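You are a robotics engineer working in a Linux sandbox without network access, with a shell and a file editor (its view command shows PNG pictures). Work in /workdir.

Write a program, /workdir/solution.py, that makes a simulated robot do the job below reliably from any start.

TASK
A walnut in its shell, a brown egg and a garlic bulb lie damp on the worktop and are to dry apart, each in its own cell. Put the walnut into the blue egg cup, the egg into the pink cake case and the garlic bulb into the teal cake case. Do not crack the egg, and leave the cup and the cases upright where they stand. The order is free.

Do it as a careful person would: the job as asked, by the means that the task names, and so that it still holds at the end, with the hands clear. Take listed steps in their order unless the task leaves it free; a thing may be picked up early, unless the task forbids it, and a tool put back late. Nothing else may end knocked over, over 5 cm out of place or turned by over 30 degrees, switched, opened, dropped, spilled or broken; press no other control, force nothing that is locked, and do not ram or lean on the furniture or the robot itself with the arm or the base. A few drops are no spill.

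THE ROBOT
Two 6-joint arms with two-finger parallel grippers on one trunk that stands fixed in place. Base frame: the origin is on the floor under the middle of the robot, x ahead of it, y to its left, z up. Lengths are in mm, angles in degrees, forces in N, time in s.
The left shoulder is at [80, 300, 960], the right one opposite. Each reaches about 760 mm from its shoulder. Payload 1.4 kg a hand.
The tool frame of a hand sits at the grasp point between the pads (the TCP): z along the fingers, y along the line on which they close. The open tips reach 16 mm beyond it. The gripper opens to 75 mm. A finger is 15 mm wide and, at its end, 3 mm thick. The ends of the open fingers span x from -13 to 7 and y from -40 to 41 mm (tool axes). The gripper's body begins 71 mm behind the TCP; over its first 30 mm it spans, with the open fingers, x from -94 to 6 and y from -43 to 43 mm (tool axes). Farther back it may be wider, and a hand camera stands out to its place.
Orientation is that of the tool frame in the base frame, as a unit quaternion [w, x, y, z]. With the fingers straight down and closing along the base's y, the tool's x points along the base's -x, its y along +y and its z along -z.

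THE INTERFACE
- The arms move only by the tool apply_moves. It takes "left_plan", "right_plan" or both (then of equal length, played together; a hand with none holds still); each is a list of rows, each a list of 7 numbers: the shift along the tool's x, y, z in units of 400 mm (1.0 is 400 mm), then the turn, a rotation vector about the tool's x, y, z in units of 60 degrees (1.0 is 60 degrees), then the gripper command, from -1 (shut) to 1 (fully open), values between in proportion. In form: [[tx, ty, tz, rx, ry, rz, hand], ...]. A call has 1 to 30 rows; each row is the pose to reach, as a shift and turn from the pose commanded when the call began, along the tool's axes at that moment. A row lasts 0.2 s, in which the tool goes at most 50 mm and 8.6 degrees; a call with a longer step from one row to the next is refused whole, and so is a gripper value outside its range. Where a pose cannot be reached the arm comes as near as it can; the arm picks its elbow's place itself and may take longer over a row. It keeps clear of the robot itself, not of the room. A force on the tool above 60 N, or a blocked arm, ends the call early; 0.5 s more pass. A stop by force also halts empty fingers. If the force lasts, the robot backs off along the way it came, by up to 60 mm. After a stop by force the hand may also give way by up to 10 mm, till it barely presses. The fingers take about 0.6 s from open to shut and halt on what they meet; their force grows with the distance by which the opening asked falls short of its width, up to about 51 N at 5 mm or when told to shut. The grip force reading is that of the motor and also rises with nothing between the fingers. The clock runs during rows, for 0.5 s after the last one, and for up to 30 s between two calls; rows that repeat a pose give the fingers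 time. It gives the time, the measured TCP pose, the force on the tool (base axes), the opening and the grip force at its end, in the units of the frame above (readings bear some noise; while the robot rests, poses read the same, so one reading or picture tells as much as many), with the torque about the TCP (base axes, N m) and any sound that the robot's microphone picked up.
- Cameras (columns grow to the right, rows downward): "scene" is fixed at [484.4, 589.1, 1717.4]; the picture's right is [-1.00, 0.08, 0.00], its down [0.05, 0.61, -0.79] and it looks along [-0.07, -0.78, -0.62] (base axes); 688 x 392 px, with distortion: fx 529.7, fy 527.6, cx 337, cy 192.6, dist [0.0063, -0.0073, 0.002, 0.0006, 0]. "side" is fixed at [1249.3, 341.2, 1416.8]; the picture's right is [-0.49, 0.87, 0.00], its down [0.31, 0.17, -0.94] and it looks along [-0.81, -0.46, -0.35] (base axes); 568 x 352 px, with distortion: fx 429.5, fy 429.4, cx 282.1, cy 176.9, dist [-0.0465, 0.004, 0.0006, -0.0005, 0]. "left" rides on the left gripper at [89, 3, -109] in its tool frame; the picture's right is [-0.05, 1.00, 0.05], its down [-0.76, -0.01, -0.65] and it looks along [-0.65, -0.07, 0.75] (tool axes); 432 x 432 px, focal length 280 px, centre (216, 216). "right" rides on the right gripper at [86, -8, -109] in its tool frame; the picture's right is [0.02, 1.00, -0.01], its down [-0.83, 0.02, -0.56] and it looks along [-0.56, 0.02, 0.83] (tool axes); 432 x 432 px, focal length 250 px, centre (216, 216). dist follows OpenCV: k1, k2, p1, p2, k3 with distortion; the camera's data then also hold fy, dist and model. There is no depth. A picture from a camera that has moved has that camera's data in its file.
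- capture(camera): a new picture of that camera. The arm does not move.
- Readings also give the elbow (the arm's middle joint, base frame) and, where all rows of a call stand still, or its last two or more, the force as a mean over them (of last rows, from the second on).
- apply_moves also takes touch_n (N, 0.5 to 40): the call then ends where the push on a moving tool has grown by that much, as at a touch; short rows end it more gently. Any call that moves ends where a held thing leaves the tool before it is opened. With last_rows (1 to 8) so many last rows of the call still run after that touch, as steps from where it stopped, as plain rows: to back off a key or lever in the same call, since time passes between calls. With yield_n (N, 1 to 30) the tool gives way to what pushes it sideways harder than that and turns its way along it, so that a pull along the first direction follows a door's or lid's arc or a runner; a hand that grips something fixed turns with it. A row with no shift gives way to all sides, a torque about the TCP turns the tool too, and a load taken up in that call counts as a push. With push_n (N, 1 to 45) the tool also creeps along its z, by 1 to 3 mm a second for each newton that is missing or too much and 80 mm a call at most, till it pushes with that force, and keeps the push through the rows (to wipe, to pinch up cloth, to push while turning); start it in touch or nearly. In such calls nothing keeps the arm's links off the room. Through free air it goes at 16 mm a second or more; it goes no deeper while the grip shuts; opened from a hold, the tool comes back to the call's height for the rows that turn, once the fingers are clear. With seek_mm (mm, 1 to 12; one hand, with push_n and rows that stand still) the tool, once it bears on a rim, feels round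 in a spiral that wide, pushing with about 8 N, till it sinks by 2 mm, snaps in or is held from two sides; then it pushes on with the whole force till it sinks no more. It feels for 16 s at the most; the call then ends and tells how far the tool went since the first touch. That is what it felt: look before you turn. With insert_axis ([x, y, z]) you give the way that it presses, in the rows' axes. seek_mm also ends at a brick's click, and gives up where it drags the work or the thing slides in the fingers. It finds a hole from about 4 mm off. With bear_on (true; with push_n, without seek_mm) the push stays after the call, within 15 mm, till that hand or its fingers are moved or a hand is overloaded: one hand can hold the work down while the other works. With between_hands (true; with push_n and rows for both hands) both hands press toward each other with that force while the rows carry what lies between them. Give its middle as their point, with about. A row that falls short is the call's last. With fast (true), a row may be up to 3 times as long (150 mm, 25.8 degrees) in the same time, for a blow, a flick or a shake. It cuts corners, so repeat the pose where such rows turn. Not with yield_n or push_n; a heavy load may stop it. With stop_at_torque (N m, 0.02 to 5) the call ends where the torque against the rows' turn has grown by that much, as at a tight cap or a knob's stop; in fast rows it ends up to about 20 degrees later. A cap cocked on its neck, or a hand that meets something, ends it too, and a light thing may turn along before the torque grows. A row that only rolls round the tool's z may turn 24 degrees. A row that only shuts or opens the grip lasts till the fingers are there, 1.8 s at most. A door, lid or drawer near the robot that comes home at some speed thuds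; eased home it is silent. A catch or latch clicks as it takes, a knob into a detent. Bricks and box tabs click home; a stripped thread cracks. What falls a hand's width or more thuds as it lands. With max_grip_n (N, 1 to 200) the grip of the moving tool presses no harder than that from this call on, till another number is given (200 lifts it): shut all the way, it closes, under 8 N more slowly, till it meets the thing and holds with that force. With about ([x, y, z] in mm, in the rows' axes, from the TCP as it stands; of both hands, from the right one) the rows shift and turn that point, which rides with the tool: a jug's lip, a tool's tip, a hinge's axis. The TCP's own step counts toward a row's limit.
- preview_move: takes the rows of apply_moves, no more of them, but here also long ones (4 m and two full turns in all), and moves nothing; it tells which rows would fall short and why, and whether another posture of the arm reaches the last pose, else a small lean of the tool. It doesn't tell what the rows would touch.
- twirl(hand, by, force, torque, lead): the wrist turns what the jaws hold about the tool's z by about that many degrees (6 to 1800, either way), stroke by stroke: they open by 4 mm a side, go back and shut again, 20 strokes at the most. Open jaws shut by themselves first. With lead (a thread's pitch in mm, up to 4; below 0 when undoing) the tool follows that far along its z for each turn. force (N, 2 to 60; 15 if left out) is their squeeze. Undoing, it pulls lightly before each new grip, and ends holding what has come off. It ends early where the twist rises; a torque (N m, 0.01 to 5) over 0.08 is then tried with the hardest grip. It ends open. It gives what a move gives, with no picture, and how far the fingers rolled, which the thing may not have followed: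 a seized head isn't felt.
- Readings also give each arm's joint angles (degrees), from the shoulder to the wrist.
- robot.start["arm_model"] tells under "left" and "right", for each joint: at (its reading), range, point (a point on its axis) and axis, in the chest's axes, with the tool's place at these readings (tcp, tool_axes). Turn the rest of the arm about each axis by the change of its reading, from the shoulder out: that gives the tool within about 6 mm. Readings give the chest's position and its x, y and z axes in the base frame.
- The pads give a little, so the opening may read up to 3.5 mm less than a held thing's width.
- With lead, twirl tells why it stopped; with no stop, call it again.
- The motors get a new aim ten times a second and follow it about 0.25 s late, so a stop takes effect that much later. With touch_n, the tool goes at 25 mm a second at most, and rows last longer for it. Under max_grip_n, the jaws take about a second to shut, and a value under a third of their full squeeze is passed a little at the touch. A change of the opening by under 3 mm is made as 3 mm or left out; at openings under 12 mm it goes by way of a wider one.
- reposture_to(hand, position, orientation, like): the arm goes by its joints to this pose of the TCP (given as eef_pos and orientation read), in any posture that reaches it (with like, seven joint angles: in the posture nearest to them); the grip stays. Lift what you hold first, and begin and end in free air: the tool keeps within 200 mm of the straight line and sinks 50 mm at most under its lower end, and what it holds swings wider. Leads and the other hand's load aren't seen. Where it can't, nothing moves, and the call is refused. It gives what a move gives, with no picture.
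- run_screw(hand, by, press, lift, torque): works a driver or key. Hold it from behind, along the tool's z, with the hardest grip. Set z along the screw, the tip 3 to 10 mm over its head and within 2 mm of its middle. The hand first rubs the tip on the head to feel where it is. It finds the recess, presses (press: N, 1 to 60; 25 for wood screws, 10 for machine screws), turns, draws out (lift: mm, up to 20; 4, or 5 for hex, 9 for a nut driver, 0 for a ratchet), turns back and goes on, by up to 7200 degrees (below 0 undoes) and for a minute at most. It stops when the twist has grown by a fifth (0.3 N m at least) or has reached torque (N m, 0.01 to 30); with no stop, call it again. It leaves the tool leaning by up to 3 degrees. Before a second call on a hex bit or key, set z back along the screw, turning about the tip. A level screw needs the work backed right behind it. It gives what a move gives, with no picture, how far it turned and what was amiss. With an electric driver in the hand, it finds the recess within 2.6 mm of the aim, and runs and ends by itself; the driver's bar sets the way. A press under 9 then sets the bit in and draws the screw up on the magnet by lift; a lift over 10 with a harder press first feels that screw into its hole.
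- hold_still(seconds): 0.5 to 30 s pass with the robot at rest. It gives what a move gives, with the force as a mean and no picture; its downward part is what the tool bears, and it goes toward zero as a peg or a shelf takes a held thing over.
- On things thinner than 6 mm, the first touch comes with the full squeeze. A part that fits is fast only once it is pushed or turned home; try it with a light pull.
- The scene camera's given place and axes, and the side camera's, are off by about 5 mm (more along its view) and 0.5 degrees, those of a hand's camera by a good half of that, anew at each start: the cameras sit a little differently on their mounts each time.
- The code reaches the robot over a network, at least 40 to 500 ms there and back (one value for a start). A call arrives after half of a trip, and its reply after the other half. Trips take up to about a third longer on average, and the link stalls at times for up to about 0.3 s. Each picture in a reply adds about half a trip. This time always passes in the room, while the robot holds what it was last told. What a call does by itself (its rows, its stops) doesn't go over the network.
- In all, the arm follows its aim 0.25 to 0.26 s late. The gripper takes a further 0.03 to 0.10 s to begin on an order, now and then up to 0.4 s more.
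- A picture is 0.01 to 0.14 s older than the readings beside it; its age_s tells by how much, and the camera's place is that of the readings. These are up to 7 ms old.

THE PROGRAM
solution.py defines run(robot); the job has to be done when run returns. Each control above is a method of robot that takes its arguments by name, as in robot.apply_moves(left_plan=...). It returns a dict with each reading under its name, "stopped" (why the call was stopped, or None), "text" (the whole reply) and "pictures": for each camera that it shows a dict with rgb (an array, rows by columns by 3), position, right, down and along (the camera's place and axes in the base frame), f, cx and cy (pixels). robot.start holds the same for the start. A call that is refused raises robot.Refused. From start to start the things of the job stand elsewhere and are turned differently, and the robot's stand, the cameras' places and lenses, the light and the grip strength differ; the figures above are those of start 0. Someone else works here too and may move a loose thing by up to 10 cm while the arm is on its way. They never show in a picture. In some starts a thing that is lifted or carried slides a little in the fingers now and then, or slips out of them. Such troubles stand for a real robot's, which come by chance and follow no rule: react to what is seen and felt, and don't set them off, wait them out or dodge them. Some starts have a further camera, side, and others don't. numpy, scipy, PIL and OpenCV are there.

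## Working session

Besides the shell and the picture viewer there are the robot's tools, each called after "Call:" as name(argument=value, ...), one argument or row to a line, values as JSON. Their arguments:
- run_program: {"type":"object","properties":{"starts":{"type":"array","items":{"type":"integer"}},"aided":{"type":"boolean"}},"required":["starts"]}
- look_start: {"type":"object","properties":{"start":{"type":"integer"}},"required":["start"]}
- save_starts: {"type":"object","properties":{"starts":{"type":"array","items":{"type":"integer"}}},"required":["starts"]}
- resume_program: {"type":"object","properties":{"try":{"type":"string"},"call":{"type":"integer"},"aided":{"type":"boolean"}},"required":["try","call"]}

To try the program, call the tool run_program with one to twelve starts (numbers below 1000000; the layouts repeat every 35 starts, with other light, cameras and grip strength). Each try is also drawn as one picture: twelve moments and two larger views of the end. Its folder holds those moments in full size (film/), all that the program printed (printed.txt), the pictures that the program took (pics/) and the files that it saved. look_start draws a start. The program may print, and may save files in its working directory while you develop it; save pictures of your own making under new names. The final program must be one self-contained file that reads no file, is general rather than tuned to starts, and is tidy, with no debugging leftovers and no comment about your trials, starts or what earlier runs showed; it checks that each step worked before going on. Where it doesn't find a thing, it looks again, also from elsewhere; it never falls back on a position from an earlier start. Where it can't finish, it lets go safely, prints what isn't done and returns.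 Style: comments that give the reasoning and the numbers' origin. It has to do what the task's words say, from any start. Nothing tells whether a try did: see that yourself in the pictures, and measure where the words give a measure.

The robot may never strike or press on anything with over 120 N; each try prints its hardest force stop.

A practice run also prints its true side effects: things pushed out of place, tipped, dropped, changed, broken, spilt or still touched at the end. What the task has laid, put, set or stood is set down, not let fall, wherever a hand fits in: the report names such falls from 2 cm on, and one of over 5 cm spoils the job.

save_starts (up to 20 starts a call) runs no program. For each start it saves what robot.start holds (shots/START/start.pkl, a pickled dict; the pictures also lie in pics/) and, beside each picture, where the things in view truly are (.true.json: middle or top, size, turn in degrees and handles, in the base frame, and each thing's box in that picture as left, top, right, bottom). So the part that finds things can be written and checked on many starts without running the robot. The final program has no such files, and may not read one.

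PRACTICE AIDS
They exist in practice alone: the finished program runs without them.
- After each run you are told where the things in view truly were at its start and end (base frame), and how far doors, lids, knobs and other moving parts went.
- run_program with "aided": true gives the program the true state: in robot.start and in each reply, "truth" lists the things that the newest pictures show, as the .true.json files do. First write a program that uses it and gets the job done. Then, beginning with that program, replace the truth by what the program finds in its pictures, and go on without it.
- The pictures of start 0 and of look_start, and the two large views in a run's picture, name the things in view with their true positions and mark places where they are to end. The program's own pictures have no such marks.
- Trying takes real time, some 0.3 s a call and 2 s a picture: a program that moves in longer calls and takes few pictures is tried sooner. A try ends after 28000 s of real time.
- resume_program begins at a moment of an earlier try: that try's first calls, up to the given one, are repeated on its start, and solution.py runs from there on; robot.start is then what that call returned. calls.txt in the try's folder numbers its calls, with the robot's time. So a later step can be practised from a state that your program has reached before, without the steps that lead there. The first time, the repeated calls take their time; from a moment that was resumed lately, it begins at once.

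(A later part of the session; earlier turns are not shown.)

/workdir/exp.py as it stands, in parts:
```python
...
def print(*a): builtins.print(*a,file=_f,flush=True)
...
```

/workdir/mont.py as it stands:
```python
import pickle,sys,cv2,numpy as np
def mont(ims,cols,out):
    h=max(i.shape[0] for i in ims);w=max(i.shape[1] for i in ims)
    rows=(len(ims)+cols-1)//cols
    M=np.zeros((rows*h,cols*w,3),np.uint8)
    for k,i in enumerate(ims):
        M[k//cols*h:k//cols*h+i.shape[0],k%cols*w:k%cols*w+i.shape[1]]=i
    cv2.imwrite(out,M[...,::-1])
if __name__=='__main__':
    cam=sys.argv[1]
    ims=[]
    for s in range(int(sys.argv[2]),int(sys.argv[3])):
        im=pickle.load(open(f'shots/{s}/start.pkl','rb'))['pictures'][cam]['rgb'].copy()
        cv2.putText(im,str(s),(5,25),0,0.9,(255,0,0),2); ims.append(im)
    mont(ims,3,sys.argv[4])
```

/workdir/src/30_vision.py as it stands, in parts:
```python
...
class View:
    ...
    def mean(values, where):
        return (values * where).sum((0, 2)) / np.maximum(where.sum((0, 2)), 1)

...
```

View /workdir/start0/pics/000_scene.png

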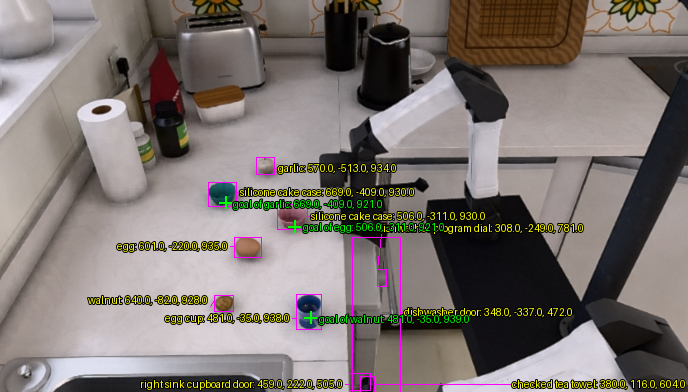

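```bash
cd /workdir && cat t_scene.py summ.py; ls runs/005_start8 runs/005_start8/*/ | head -80; cat runs/005_start8/out.txt | cut -c1-220 | head -50
```

```text
import glob,os,pickle,json,time,sys
exec(''.join(open(f).read() for f in sorted(glob.glob('src/[123]*.py'))))
ORD=['walnut','blue cup','egg','pink case','garlic','teal case']
g=np.stack(np.meshgrid(np.arange(-200,950,5.),np.arange(-1150,1150,5.),[910.]),-1).reshape(-1,3)
r=np.min([np.linalg.norm((g-PIVOT[h])[:,:2],axis=1) for h in HANDS],0);g=g[(r<850)&(r>220)]
lo={n:[] for n in ORD};hi={n:[] for n in ORD};t0=time.time()
for s in sorted(int(os.path.basename(p)) for p in glob.glob('shots/*')):
    d=pickle.load(open(f'shots/{s}/start.pkl','rb'));T=json.load(open(f'shots/{s}/pics/000_scene.true.json'))['things'][:6]
    for cam in sys.argv[1:]:
        if cam not in d['pictures']: continue
        v=View(cam,d['pictures'][cam])
        for n,t in zip(ORD,T):
            m,sc=search_worktop(v,n,g);e=np.linalg.norm((m-t['centre'])[:2]) if m is not None else 999
            m2,sc2=search_worktop(v,n,g[np.linalg.norm((g-t['centre'])[:,:2],axis=1)>70])
            lo[n].append(sc);hi[n].append(sc2)
            if e>40 or sc<.7 or sc2>sc-.2: print(s,cam,n,round(e),round(sc,2),round(sc2,2),m2 if m2 is None else m2.round())
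for n in ORD: print(n,np.percentile(lo[n],[0,10,50]).round(2),np.percentile(hi[n],[50,90,100]).round(2))
print(time.time()-t0)
import pickle,json,glob,os,sys
import numpy as np
from PIL import Image
S=sorted(int(os.path.basename(p)) for p in glob.glob('shots/*'))
for s in S:
    d=pickle.load(open(f'shots/{s}/start.pkl','rb'))
    t=json.load(open(f'shots/{s}/pics/000_scene.true.json'))['things']
    p=d['pictures']['scene']
    print(s,list(d['pictures']),p['position'],np.round(p['along'],2),p['rgb'].shape,p['f'],d['left_eef_pos'],d['right_eef_pos'],d['chest position'])
    for x in t:
        if 'size' in x: print('    ',x['name'],x['centre'],x['size'],x['yaw'],x['tilt'],x.get('foot_top_z'))
runs/005_start8:
calls.txt
film
film.png
log.pkl
out.txt
pics
printed.txt
solution.py

runs/005_start8/film/:
00_0s.png
01_5s.png
02_11s.png
03_17s.png
04_23s.png
05_29s.png
06_34s.png
07_40s.png
08_46s.png
09_52s.png
10_58s.png
11_62s.png

runs/005_start8/pics/:
000_left.json
000_left.png
000_right.json
000_right.png
000_scene.json
000_scene.png
000_side.json
000_side.png
005_left.json
005_left.png
007_left.json
007_left.png
009_left.json
009_left.png
011_left.json
011_left.png
014_left.json
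014_left.png
017_left.json
017_left.png
019_left.json
019_left.png
022_left.json
022_left.png
024_left.json
024_left.png
026_left.json
026_left.png
031_right.json
031_right.png
033_right.json
033_right.png
035_right.json
035_right.png
038_right.json
038_right.png
040_right.json
040_right.png
043_right.json
043_right.png
046_right.json
046_right.png
048_right.json
048_right.png
050_right.json
050_right.png
052_right.json
052_right.png
057_right.json
057_right.png
059_right.json
059_right.png
062_right.json
062_right.png
064_right.json
1.6 [ 306.  300. 1030.] [ 0.1 -0.2 -3.8] [ 0.1  0.9 -0.2] [3.5, -0.6, -0.7] [0.07, -0.03, -0.03] [0.1, 1.8, 0.0, 91.7, 83.3, 90.1, -0.1] [-0.   1.2 91.4 83.4  0.   0. ] 75.1 0.1 None False
3.2 [ 309. -300. 1030.] [-0.7  0.1 -3.7] [-0.   0.9  0.2] [-0.8, -0.4, -3.3] [0.03, -0.04, 0.04] [-0.1, 2.4, 0.0, 91.1, 83.4, 90.0, -0.2] [-0.1  1.9 90.6 83.4  0.   0. ] 75.1 0.0 None False
5.2 [ 409.  154. 1038.] [-0.1  0.8  1.1] [-0.1  0.   0.2] [-0.8, 0.1, -0.8] [0.01, 0.04, 0.03] [22.6, 21.7, 0.0, 64.2, 79.1, 89.9, 0.1] [-22.8  21.8  64.4  78.9   0.    0. ] 75.1 0.1 None False
6.6 [ 469.  193. 1008.] [-0.3 -0.3  1.4] [-0.1 -0.4  0.1] [5.8, -1.9, 3.9] [0.08, 0.03, 0.09] [14.7, 31.6, 0.0, 56.5, 76.7, 87.5, -9.5] [-14.6  32.   56.2  77.    2.6   9.7] 75.1 0.0 None False
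8.2 [ 422.   83. 1008.] [0.3 0.2 0.3] [-0.5  0.3 -0.3] [-7.1, 5.2, -4.6] [-0.06, -0.02, -0.05] [30.7, 31.9, 0.0, 56.3, 76.9, 91.9, 9.3] [-31.   32.   56.2  77.   -2.6  -9.7] 75.1 0.1 None False
9.6 [482. 123. 983.] [-0.2  0.2  3.5] [ 0.2 -0.4  0.4] [-12.7, 4.1, -5.4] [0.06, -0.09, 0.08] [22.9, 41.7, 0.0, 45.3, 77.8, 90.4, 0.4] [-22.8  41.8  45.9  77.3   0.    0. ] 75.1 0.2 None False
10.7 [501. 115. 958.] [-2.2  0.7  2. ] [0.3 0.4 0.1] [0.8, -2.1, 0.2] [0.07, 0.05, 0.07] [22.8, 47.2, 0.0, 41.9, 76.3, 90.1, 0.2] [-22.8  47.3  42.1  75.6   0.    0. ] 75.1 0.0 None False
12.3 [ 409.  154. 1038.] [ 2.9 -0.6 -2.7] [0.3 0.3 0.1] [7.2, -4.1, 4.2] [0.03, 0.01, 0.08] [22.7, 22.8, 0.0, 63.6, 79.0, 90.1, 0.0] [-22.8  21.8  64.4  78.9   0.    0. ] 75.1 0.1 None False
13.5 [ 426.   70. 1047.] [-0.   2.9  2.5] [-0.  -0.1  0.4] [-9.3, 6.2, -6.6] [-0.05, -0.02, -0.04] [31.8, 30.6, 0.0, 49.3, 79.0, 90.0, 0.0] [-32.1  30.9  49.4  78.7   0.    0. ] 75.1 0.0 None False
15.0 [ 492.  100. 1017.] [-1.7  0.3  3.3] [ 0.1 -0.2  0.2] [-11.5, 4.4, -5.5] [-0.02, 0.01, 0.04] [24.5, 39.0, 0.0, 42.9, 75.1, 86.2, -9.5] [-24.3  39.6  42.7  75.    4.1   9.7] 75.1 0.0 None False
16.7 [ 428.   -2. 1017.] [ 0.8 -0.1 -0.9] [-0.2  0.1 -0.3] [1.4, -2.3, 1.7] [-0.01, 0.04, -0.1] [39.8, 39.6, 0.0, 43.1, 74.7, 93.8, 9.4] [-39.9  39.6  42.7  75.   -4.1  -9.7] 75.1 0.1 None False
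18.1 [494.  28. 992.] [-1.5  0.8  1.9] [ 0.1 -0.1  0.6] [-2.4, 0.5, -0.8] [0.04, -0.01, 0.12] [32.2, 42.7, 0.0, 44.1, 66.3, 90.5, 0.6] [-32.1  43.2  43.6  66.2   0.    0. ] 75.1 0.1 None False
19.1 [511.  17. 967.] [-1.1 -0.5  2.2] [-0.2 -0.1  0.3] [-11.7, 6.9, -4.9] [0.01, -0.06, 0.04] [32.2, 48.3, 0.0, 39.9, 64.5, 90.1, 0.4] [-32.1  48.9  39.3  64.8   0.    0. ] 75.1 0.1 None False
20.7 [ 426.   70. 1047.] [ 3.  -2.2 -4.3] [0.1 0.4 0.1] [1.4, -0.7, 1.0] [-0.02, 0.05, -0.01] [32.1, 31.9, 0.0, 48.7, 78.7, 89.9, 0.2] [-32.1  30.9  49.4  78.7   0.    0. ] 75.1 0.1 None False
23.1 [ 306.  300. 1030.] [ 1.6 -0.2 -1.2] [-0.1  0.2 -0.2] [5.6, -0.5, 4.2] [-0.05, 0.04, -0.03] [0.0, 1.7, 0.0, 91.2, 83.3, 89.9, -0.2] [-0.   1.2 91.4 83.4  0.   0. ] 75.1 0.1 None False
24.5 [ 391. -202. 1044.] [-3.2 -1.2  0.1] [ 0.   0.  -0.5] [-8.7, -2.7, -6.9] [0.01, -0.08, -0.07] [16.4, 15.1, 0.0, 71.8, 80.1, 90.1, 0.4] [16.5 15.9 70.7 80.3  0.   0. ] 75.1 0.0 None False
25.9 [ 412. -133. 1014.] [-0.6  0.1  0.8] [ 0.5 -0.4  0.2] [-9.1, -5.9, -5.4] [0.01, -0.01, 0.04] [25.0, 27.1, 0.0, 62.0, 79.6, 91.5, 9.4] [25.1 27.7 61.2 80.2  1.8  9.5] 75.1 0.0 None False
27.6 [ 446. -248. 1014.] [-1.4  0.3  1.7] [-0.  -0.3 -0.2] [-7.6, -0.3, -4.1] [-0.07, -0.03, -0.07] [8.0, 27.2, 0.0, 61.5, 80.2, 88.3, -9.4] [ 7.9 27.7 61.2 80.2 -1.8 -9.5] 75.1 0.1 None False
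29.0 [ 467. -180.  989.] [-1.3 -0.7  2.6] [ 0.4 -0.3  0.2] [-7.7, -3.3, -3.9] [0.04, 0.02, 0.06] [16.3, 35.7, 0.0, 53.9, 79.0, 89.7, -0.3] [16.5 36.6 53.1 79.3  0.   0. ] 75.1 0.1 None False
30.0 [ 486. -174.  964.] [-2.5 -0.5  1.8] [0.2 0.1 0.3] [-10.1, -4.4, -4.0] [0.0, 0.04, 0.01] [16.4, 40.8, 0.0, 51.5, 76.7, 89.6, -0.3] [16.5 41.5 50.7 76.8  0.   0. ] 75.1 0.1 None False
31.6 [ 391. -202. 1044.] [-0.   0.4 -3.3] [-0.2  0.8 -0.1] [8.2, 1.4, 4.5] [0.03, 0.13, 0.02] [16.5, 16.5, 0.0, 70.7, 80.6, 90.0, 0.2] [16.5 15.9 70.7 80.3  0.   0. ] 75.1 0.0 None False
32.6 [ 392. -135. 1038.] [-1.9  0.1  0.8] [ 0.2 -0.2 -0.3] [-6.5, -4.2, -4.4] [0.08, -0.06, 0.03] [26.6, 21.5, 0.0, 64.4, 80.9, 90.0, 0.4] [26.5 22.  63.9 81.1  0.   0. ] 75.1 0.0 None False
34.1 [ 401.  -63. 1008.] [-2.3 -1.6  1.7] [0.1 0.3 0.4] [-6.5, -5.0, -4.7] [0.04, 0.02, 0.06] [34.6, 31.7, 0.0, 56.1, 79.5, 91.9, 9.2] [34.6 32.3 55.6 79.3  2.2  9.6] 75.1 0.0 None False
35.7 [ 454. -171. 1008.] [-0.1  0.1  0.8] [-0.4 -0.6 -0.1] [6.0, 2.5, 3.8] [-0.06, 0.07, -0.04] [18.5, 31.6, 0.0, 56.5, 78.5, 88.3, -9.4] [18.3 32.3 55.6 79.3 -2.2 -9.6] 75.1 0.1 None False
37.2 [463. -99. 983.] [-1.3 -1.3  2.2] [ 0.1 -0.1  0. ] [6.8, 2.0, 4.1] [-0.01, 0.12, 0.04] [26.3, 38.4, 0.0, 51.2, 75.3, 89.9, -0.1] [26.5 38.9 50.8 75.3  0.   0. ] 75.1 0.0 None False
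38.3 [481. -90. 978.] [-0.8 -0.7  2.8] [ 0.2 -0.4  0.3] [-11.4, -6.2, -5.3] [0.03, -0.06, 0.11] [26.4, 45.2, 0.0, 40.6, 78.7, 89.9, -0.2] [26.5 46.4 39.  79.6  0.   0. ] 75.1 0.1 None False
39.9 [ 392. -135. 1038.] [-0.9  0.2 -3.6] [-0.2  0.7 -0.3] [7.2, 3.5, 3.7] [0.0, 0.08, -0.04] [26.5, 22.3, 0.0, 64.3, 81.0, 89.9, 0.3] [26.5 22.  63.9 81.1  0.   0. ] 75.1 0.0 None False
41.7 [ 309. -300. 1030.] [ 1.6  1.1 -1.6] [-0.2  0.1  0.6] [5.0, 0.5, 3.5] [0.02, 0.08, 0.04] [0.3, 2.3, 0.0, 90.6, 83.2, 90.2, -0.2] [-0.1  1.9 90.6 83.4  0.   0. ] 75.1 0.1 None False
42.8 [ 375. -287. 1043.] [-3.2 -1.   0.4] [-0.3  0.1 -0. ] [-5.3, -0.2, -3.9] [0.04, 0.0, 0.05] [2.3, 10.2, 0.0, 78.0, 80.9, 90.2, 0.0] [ 2.3 10.9 77.3 80.9  0.   0. ] 75.1 0.1 None False
44.3 [ 413. -226. 1013.] [-3.5 -0.5  1.9] [ 0.2 -0.3 -0. ] [-8.8, -2.1, -5.2] [0.07, -0.08, 0.09] [11.4, 21.1, 0.0, 70.6, 79.2, 91.4, 9.4] [11.4 22.1 69.6 79.4  1.5  9.4] 75.1 0.1 None False
45.9 [ 417. -346. 1013.] [-1.1  0.1  1.3] [-0.4 -0.2 -0.4] [0.1, 0.1, 0.2] [-0.01, 0.03, -0.07] [-6.7, 21.7, 0.0, 69.9, 79.3, 88.9, -8.9] [-6.8 22.1 69.6 79.4 -1.5 -9.4] 75.1 0.1 None False
47.4 [ 455. -284.  988.] [-0.6  0.4  1.6] [ 0.1 -0.6  0.2] [-9.2, -0.6, -3.9] [0.06, -0.07, 0.05] [2.3, 31.8, 0.0, 60.7, 79.8, 89.9, -0.2] [ 2.3 32.6 59.8 80.6  0.   0. ] 75.1 0.1 None False
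48.4 [ 475. -283.  963.] [-2.8  0.5  1.6] [0.1 0.2 0.4] [-6.3, 0.4, -1.6] [0.02, 0.03, 0.02] [2.3, 36.8, 0.0, 58.5, 77.9, 89.8, -0.2] [ 2.3 37.4 58.  77.7  0.   0. ] 75.1 0.0 None False
50.0 [ 375. -287. 1043.] [ 0.8  0.3 -1. ] [-0.   0.6  0. ] [5.4, 0.5, 3.0] [0.02, 0.04, 0.03] [2.3, 11.7, 0.0, 76.4, 81.5, 90.0, 0.0] [ 2.3 10.9 77.3 80.9  0.   0. ] 75.1 0.0 None False
52.0 [ 578. -361. 1038.] [-2.8  2.3  4.2] [-0.3 -0.3  0.5] [-12.3, 1.7, -7.2] [-0.02, -0.15, -0.04] [-6.4, 37.9, 0.0, 43.5, 63.3, 90.2, -0.3] [-6.7 38.9 42.9 63.3  0.   0. ] 75.1 0.1 None False
53.9 [ 625. -306. 1008.] [-2.  -1.1  3.1] [-0.1 -0.2  0.1] [9.1, -0.7, 4.2] [0.03, 0.13, 0.07] [0.7, 45.0, 0.0, 40.6, 55.7, 97.1, 8.7] [ 0.8 46.  39.4 56.2  7.2  8.9] 75.1 0.2 None False
55.5 [ 610. -425. 1008.] [-0.7  1.2  0.5] [-0.3 -0.  -0.4] [-8.3, 3.0, -4.2] [-0.05, -0.02, -0.08] [-14.0, 45.2, 0.0, 40.8, 55.3, 83.4, -8.5] [-14.2  46.   39.4  56.2  -7.2  -8.9] 75.1 0.1 None False
56.9 [ 657. -370.  983.] [-1.4 -0.   8.3] [-0.1 -0.6  0.4] [-8.9, 0.2, -3.0] [-0.02, -0.04, 0.08] [-6.8, 46.6, 0.0, 45.9, 41.9, 89.7, -0.3] [-6.7 47.4 46.  41.6  0.   0. ] 75.1 0.0 None False
58.1 [ 677. -373.  973.] [-2.1  0.2  3. ] [-0.  -0.1  0.2] [2.9, -1.0, 0.8] [0.03, 0.09, 0.03] [-6.8, 50.8, 0.0, 42.7, 39.4, 89.8, -0.2] [-6.7 51.8 41.4 39.7  0.   0. ] 75.1 0.1 None False
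59.7 [ 578. -361. 1038.] [ 1.3 -1.7 -6.8] [-0.2  0.4 -0.2] [11.0, -1.3, 5.3] [-0.03, 0.06, 0.0] [-6.8, 39.1, 0.0, 43.9, 62.4, 90.2, -0.1] [-6.7 38.9 42.9 63.3  0.   0. ] 75.1 0.1 None False
62.0 [ 309. -300. 1030.] [ 2.3 -0.8 -1.6] [-0.1  0.1 -0.2] [4.8, -1.7, 4.2] [0.03, 0.04, -0.02] [-0.3, 2.4, 0.0, 90.5, 83.1, 90.1, 0.1] [-0.1  1.9 90.6 83.4  0.   0. ] 75.1 0.1 None False
```

```bash
cd /workdir && python -c "
import pickle,cv2
from mont import mont
st,L=pickle.load(open('runs/005_start8/log.pkl','rb'))
mont([cv2.resize(e['pic']['rgb'],(288,288),interpolation=cv2.INTER_AREA) for e in L[:20]],5,'v/a.png')
"
```

```text
(no output)
```

View /workdir/v/a.png

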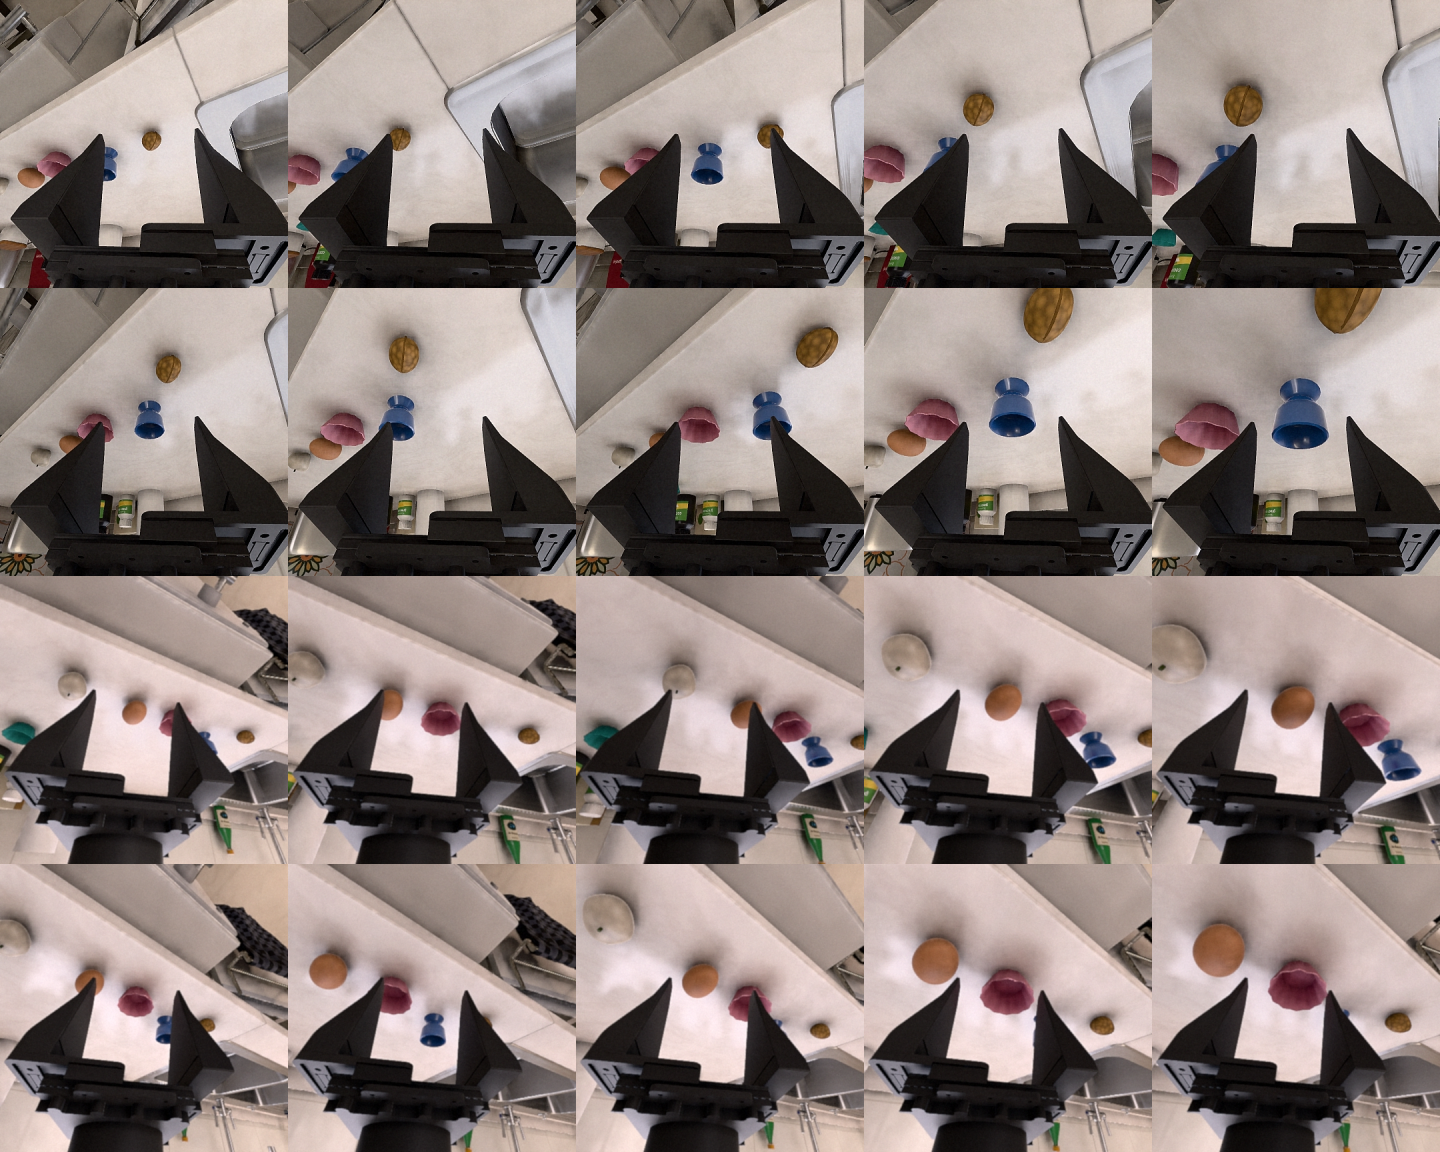

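View /workdir/runs/005_start23/film.png

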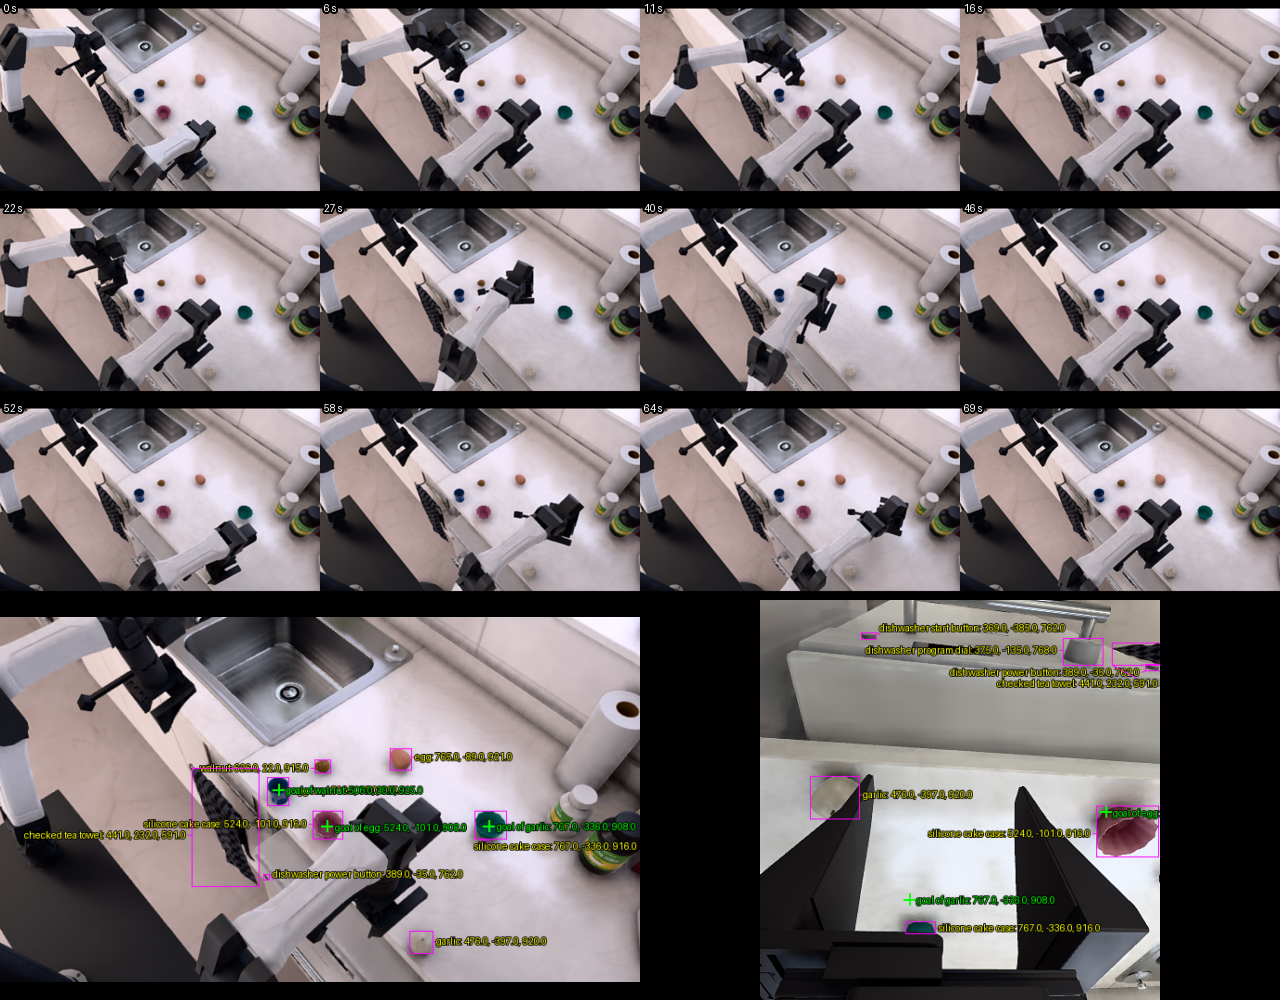

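```bash
cd /workdir && cat reach.py; python -c "
import json,numpy as np,collections
C=collections.Counter()
for s in range(40):
    T=json.load(open(f'shots/{s}/pics/000_scene.true.json'))['things']
    P=np.array([t['centre'] for t in T[:6]])[:,:2]
    for t in T[6:]: C[t['name']]+=1
    D=np.linalg.norm(P[:,None]-P,axis=2)+np.eye(6)*999
    print(s,D.min(1).round(),np.linalg.norm(P[4]-np.delete(P,4,0).mean(0)).round(),[t['tilt'] for t in T[:6:2]])
print(C)
"; python mont.py scene 14 23 v/a.png
```

```text
import pickle,json,numpy as np
from scipy.spatial.transform import Rotation as Rot
for s in range(35):
    d=pickle.load(open(f'shots/{s}/start.pkl','rb'))
    t=json.load(open(f'shots/{s}/pics/000_scene.true.json'))['things'][:6]
    o=f'{s:2d} '
    for k in range(3):
        rr=[[np.hypot(x['centre'][0]-60,x['centre'][1]-y) for x in t[2*k:2*k+2]] for y in (300,-300)]
        b=int(np.argmin([max(r) for r in rr]))
        o+=f"{'LR'[b]} {rr[b][0]:.0f}>{rr[b][1]:.0f} | "
    for h in('left','right'):
        q=d[h+'_orientation'];R=Rot.from_quat(q[1:]+q[:1]).as_matrix();p=d['pictures'][h]
        o+=f" {np.round(R.T@(p['position']-d[h+'_eef_pos']))} {np.round(R.T@p['along'],2)} {p['f']:.0f}"
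    print(o)
0 [143. 166. 132. 132. 144. 144.] 302.0 [0, 0, 0]
1 [113. 113. 133. 122. 133. 176.] 87.0 [0, 0, 0]
2 [110. 162. 110. 189. 129. 129.] 231.0 [0, 0, 0]
3 [ 76. 179.  76.  92. 145. 125.] 220.0 [0, 0, 0]
4 [171. 171.  89.  89. 146. 149.] 199.0 [0, 0, 0]
5 [161. 163. 166. 161. 155. 155.] 268.0 [0, 0, 0]
6 [134. 157. 134. 147. 182. 192.] 209.0 [0, 0, 0]
7 [153. 153. 123. 133. 179. 123.] 254.0 [0, 0, 0]
8 [ 99.  99.  85.  85. 113. 222.] 190.0 [0, 0, 0]
9 [125. 125. 158. 152. 217. 158.] 267.0 [0, 0, 0]
10 [ 99.  87. 181.  87. 157. 181.] 215.0 [0, 0, 0]
11 [183. 173. 119. 119. 126. 126.] 214.0 [0, 0, 0]
12 [191.  88.  88.  90. 135. 135.] 188.0 [0, 0, 0]
13 [171. 211. 159.  81.  81. 126.] 75.0 [0, 0, 0]
14 [236. 159. 148. 159. 145. 145.] 275.0 [0, 0, 0]
15 [ 98.  98. 201. 109. 109. 225.] 207.0 [0, 0, 0]
16 [ 88.  88. 110. 178. 193. 197.] 235.0 [0, 0, 0]
17 [ 73. 163.  73.  85. 141. 110.] 251.0 [0, 0, 0]
18 [ 91.  91.  92. 140.  92. 171.] 96.0 [0, 0, 0]
19 [160. 181. 160. 125. 125. 133.] 210.0 [0, 0, 0]
20 [157. 157. 156. 116. 116. 180.] 279.0 [0, 0, 0]
21 [193. 139. 136. 135. 135. 136.] 187.0 [0, 0, 0]
22 [ 94. 137. 154.  94. 111. 117.] 97.0 [0, 0, 0]
23 [120. 120. 178. 132. 297. 247.] 343.0 [0, 0, 0]
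24 [115. 103. 115. 103. 150. 150.] 190.0 [0, 0, 0]
25 [ 80. 142.  80. 103. 246. 237.] 296.0 [0, 0, 0]
26 [159. 120. 127. 120. 197. 181.] 244.0 [0, 0, 0]
27 [124. 233.  97. 131. 131.  97.] 228.0 [0, 0, 0]
28 [114. 114. 156. 153. 105. 105.] 207.0 [0, 0, 0]
29 [116. 170. 116. 108. 108. 143.] 149.0 [0, 0, 0]
30 [ 74.  74. 152. 141. 177. 234.] 206.0 [0, 0, 0]
31 [257. 291. 138. 138. 122. 122.] 245.0 [0, 0, 0]
32 [127. 121. 130. 121.  94.  94.] 201.0 [0, 0, 0]
33 [ 92.  92. 119. 133. 119. 147.] 204.0 [0, 0, 0]
34 [210. 219. 188. 136. 119. 119.] 232.0 [0, 0, 0]
35 [143. 166. 132. 132. 144. 144.] 302.0 [0, 0, 0]
36 [113. 113. 133. 122. 133. 176.] 87.0 [0, 0, 0]
37 [110. 162. 110. 189. 129. 129.] 231.0 [0, 0, 0]
38 [ 76. 179.  76.  92. 145. 125.] 220.0 [0, 0, 0]
39 [171. 171.  89.  89. 146. 149.] 199.0 [0, 0, 0]
Counter({'dishwasher program dial': 37, 'checked tea towel': 34, 'dishwasher door': 33, 'right sink cupboard door': 32, 'dishwasher start button': 31, 'dishwasher power button': 16, 'kettle base': 9, 'kettle': 3, 'plug': 3, 'corner cupboard door': 2, 'kettle lid': 1, 'kettle switch': 1, 'washing-up liquid': 1, 'cold tap': 1})
```

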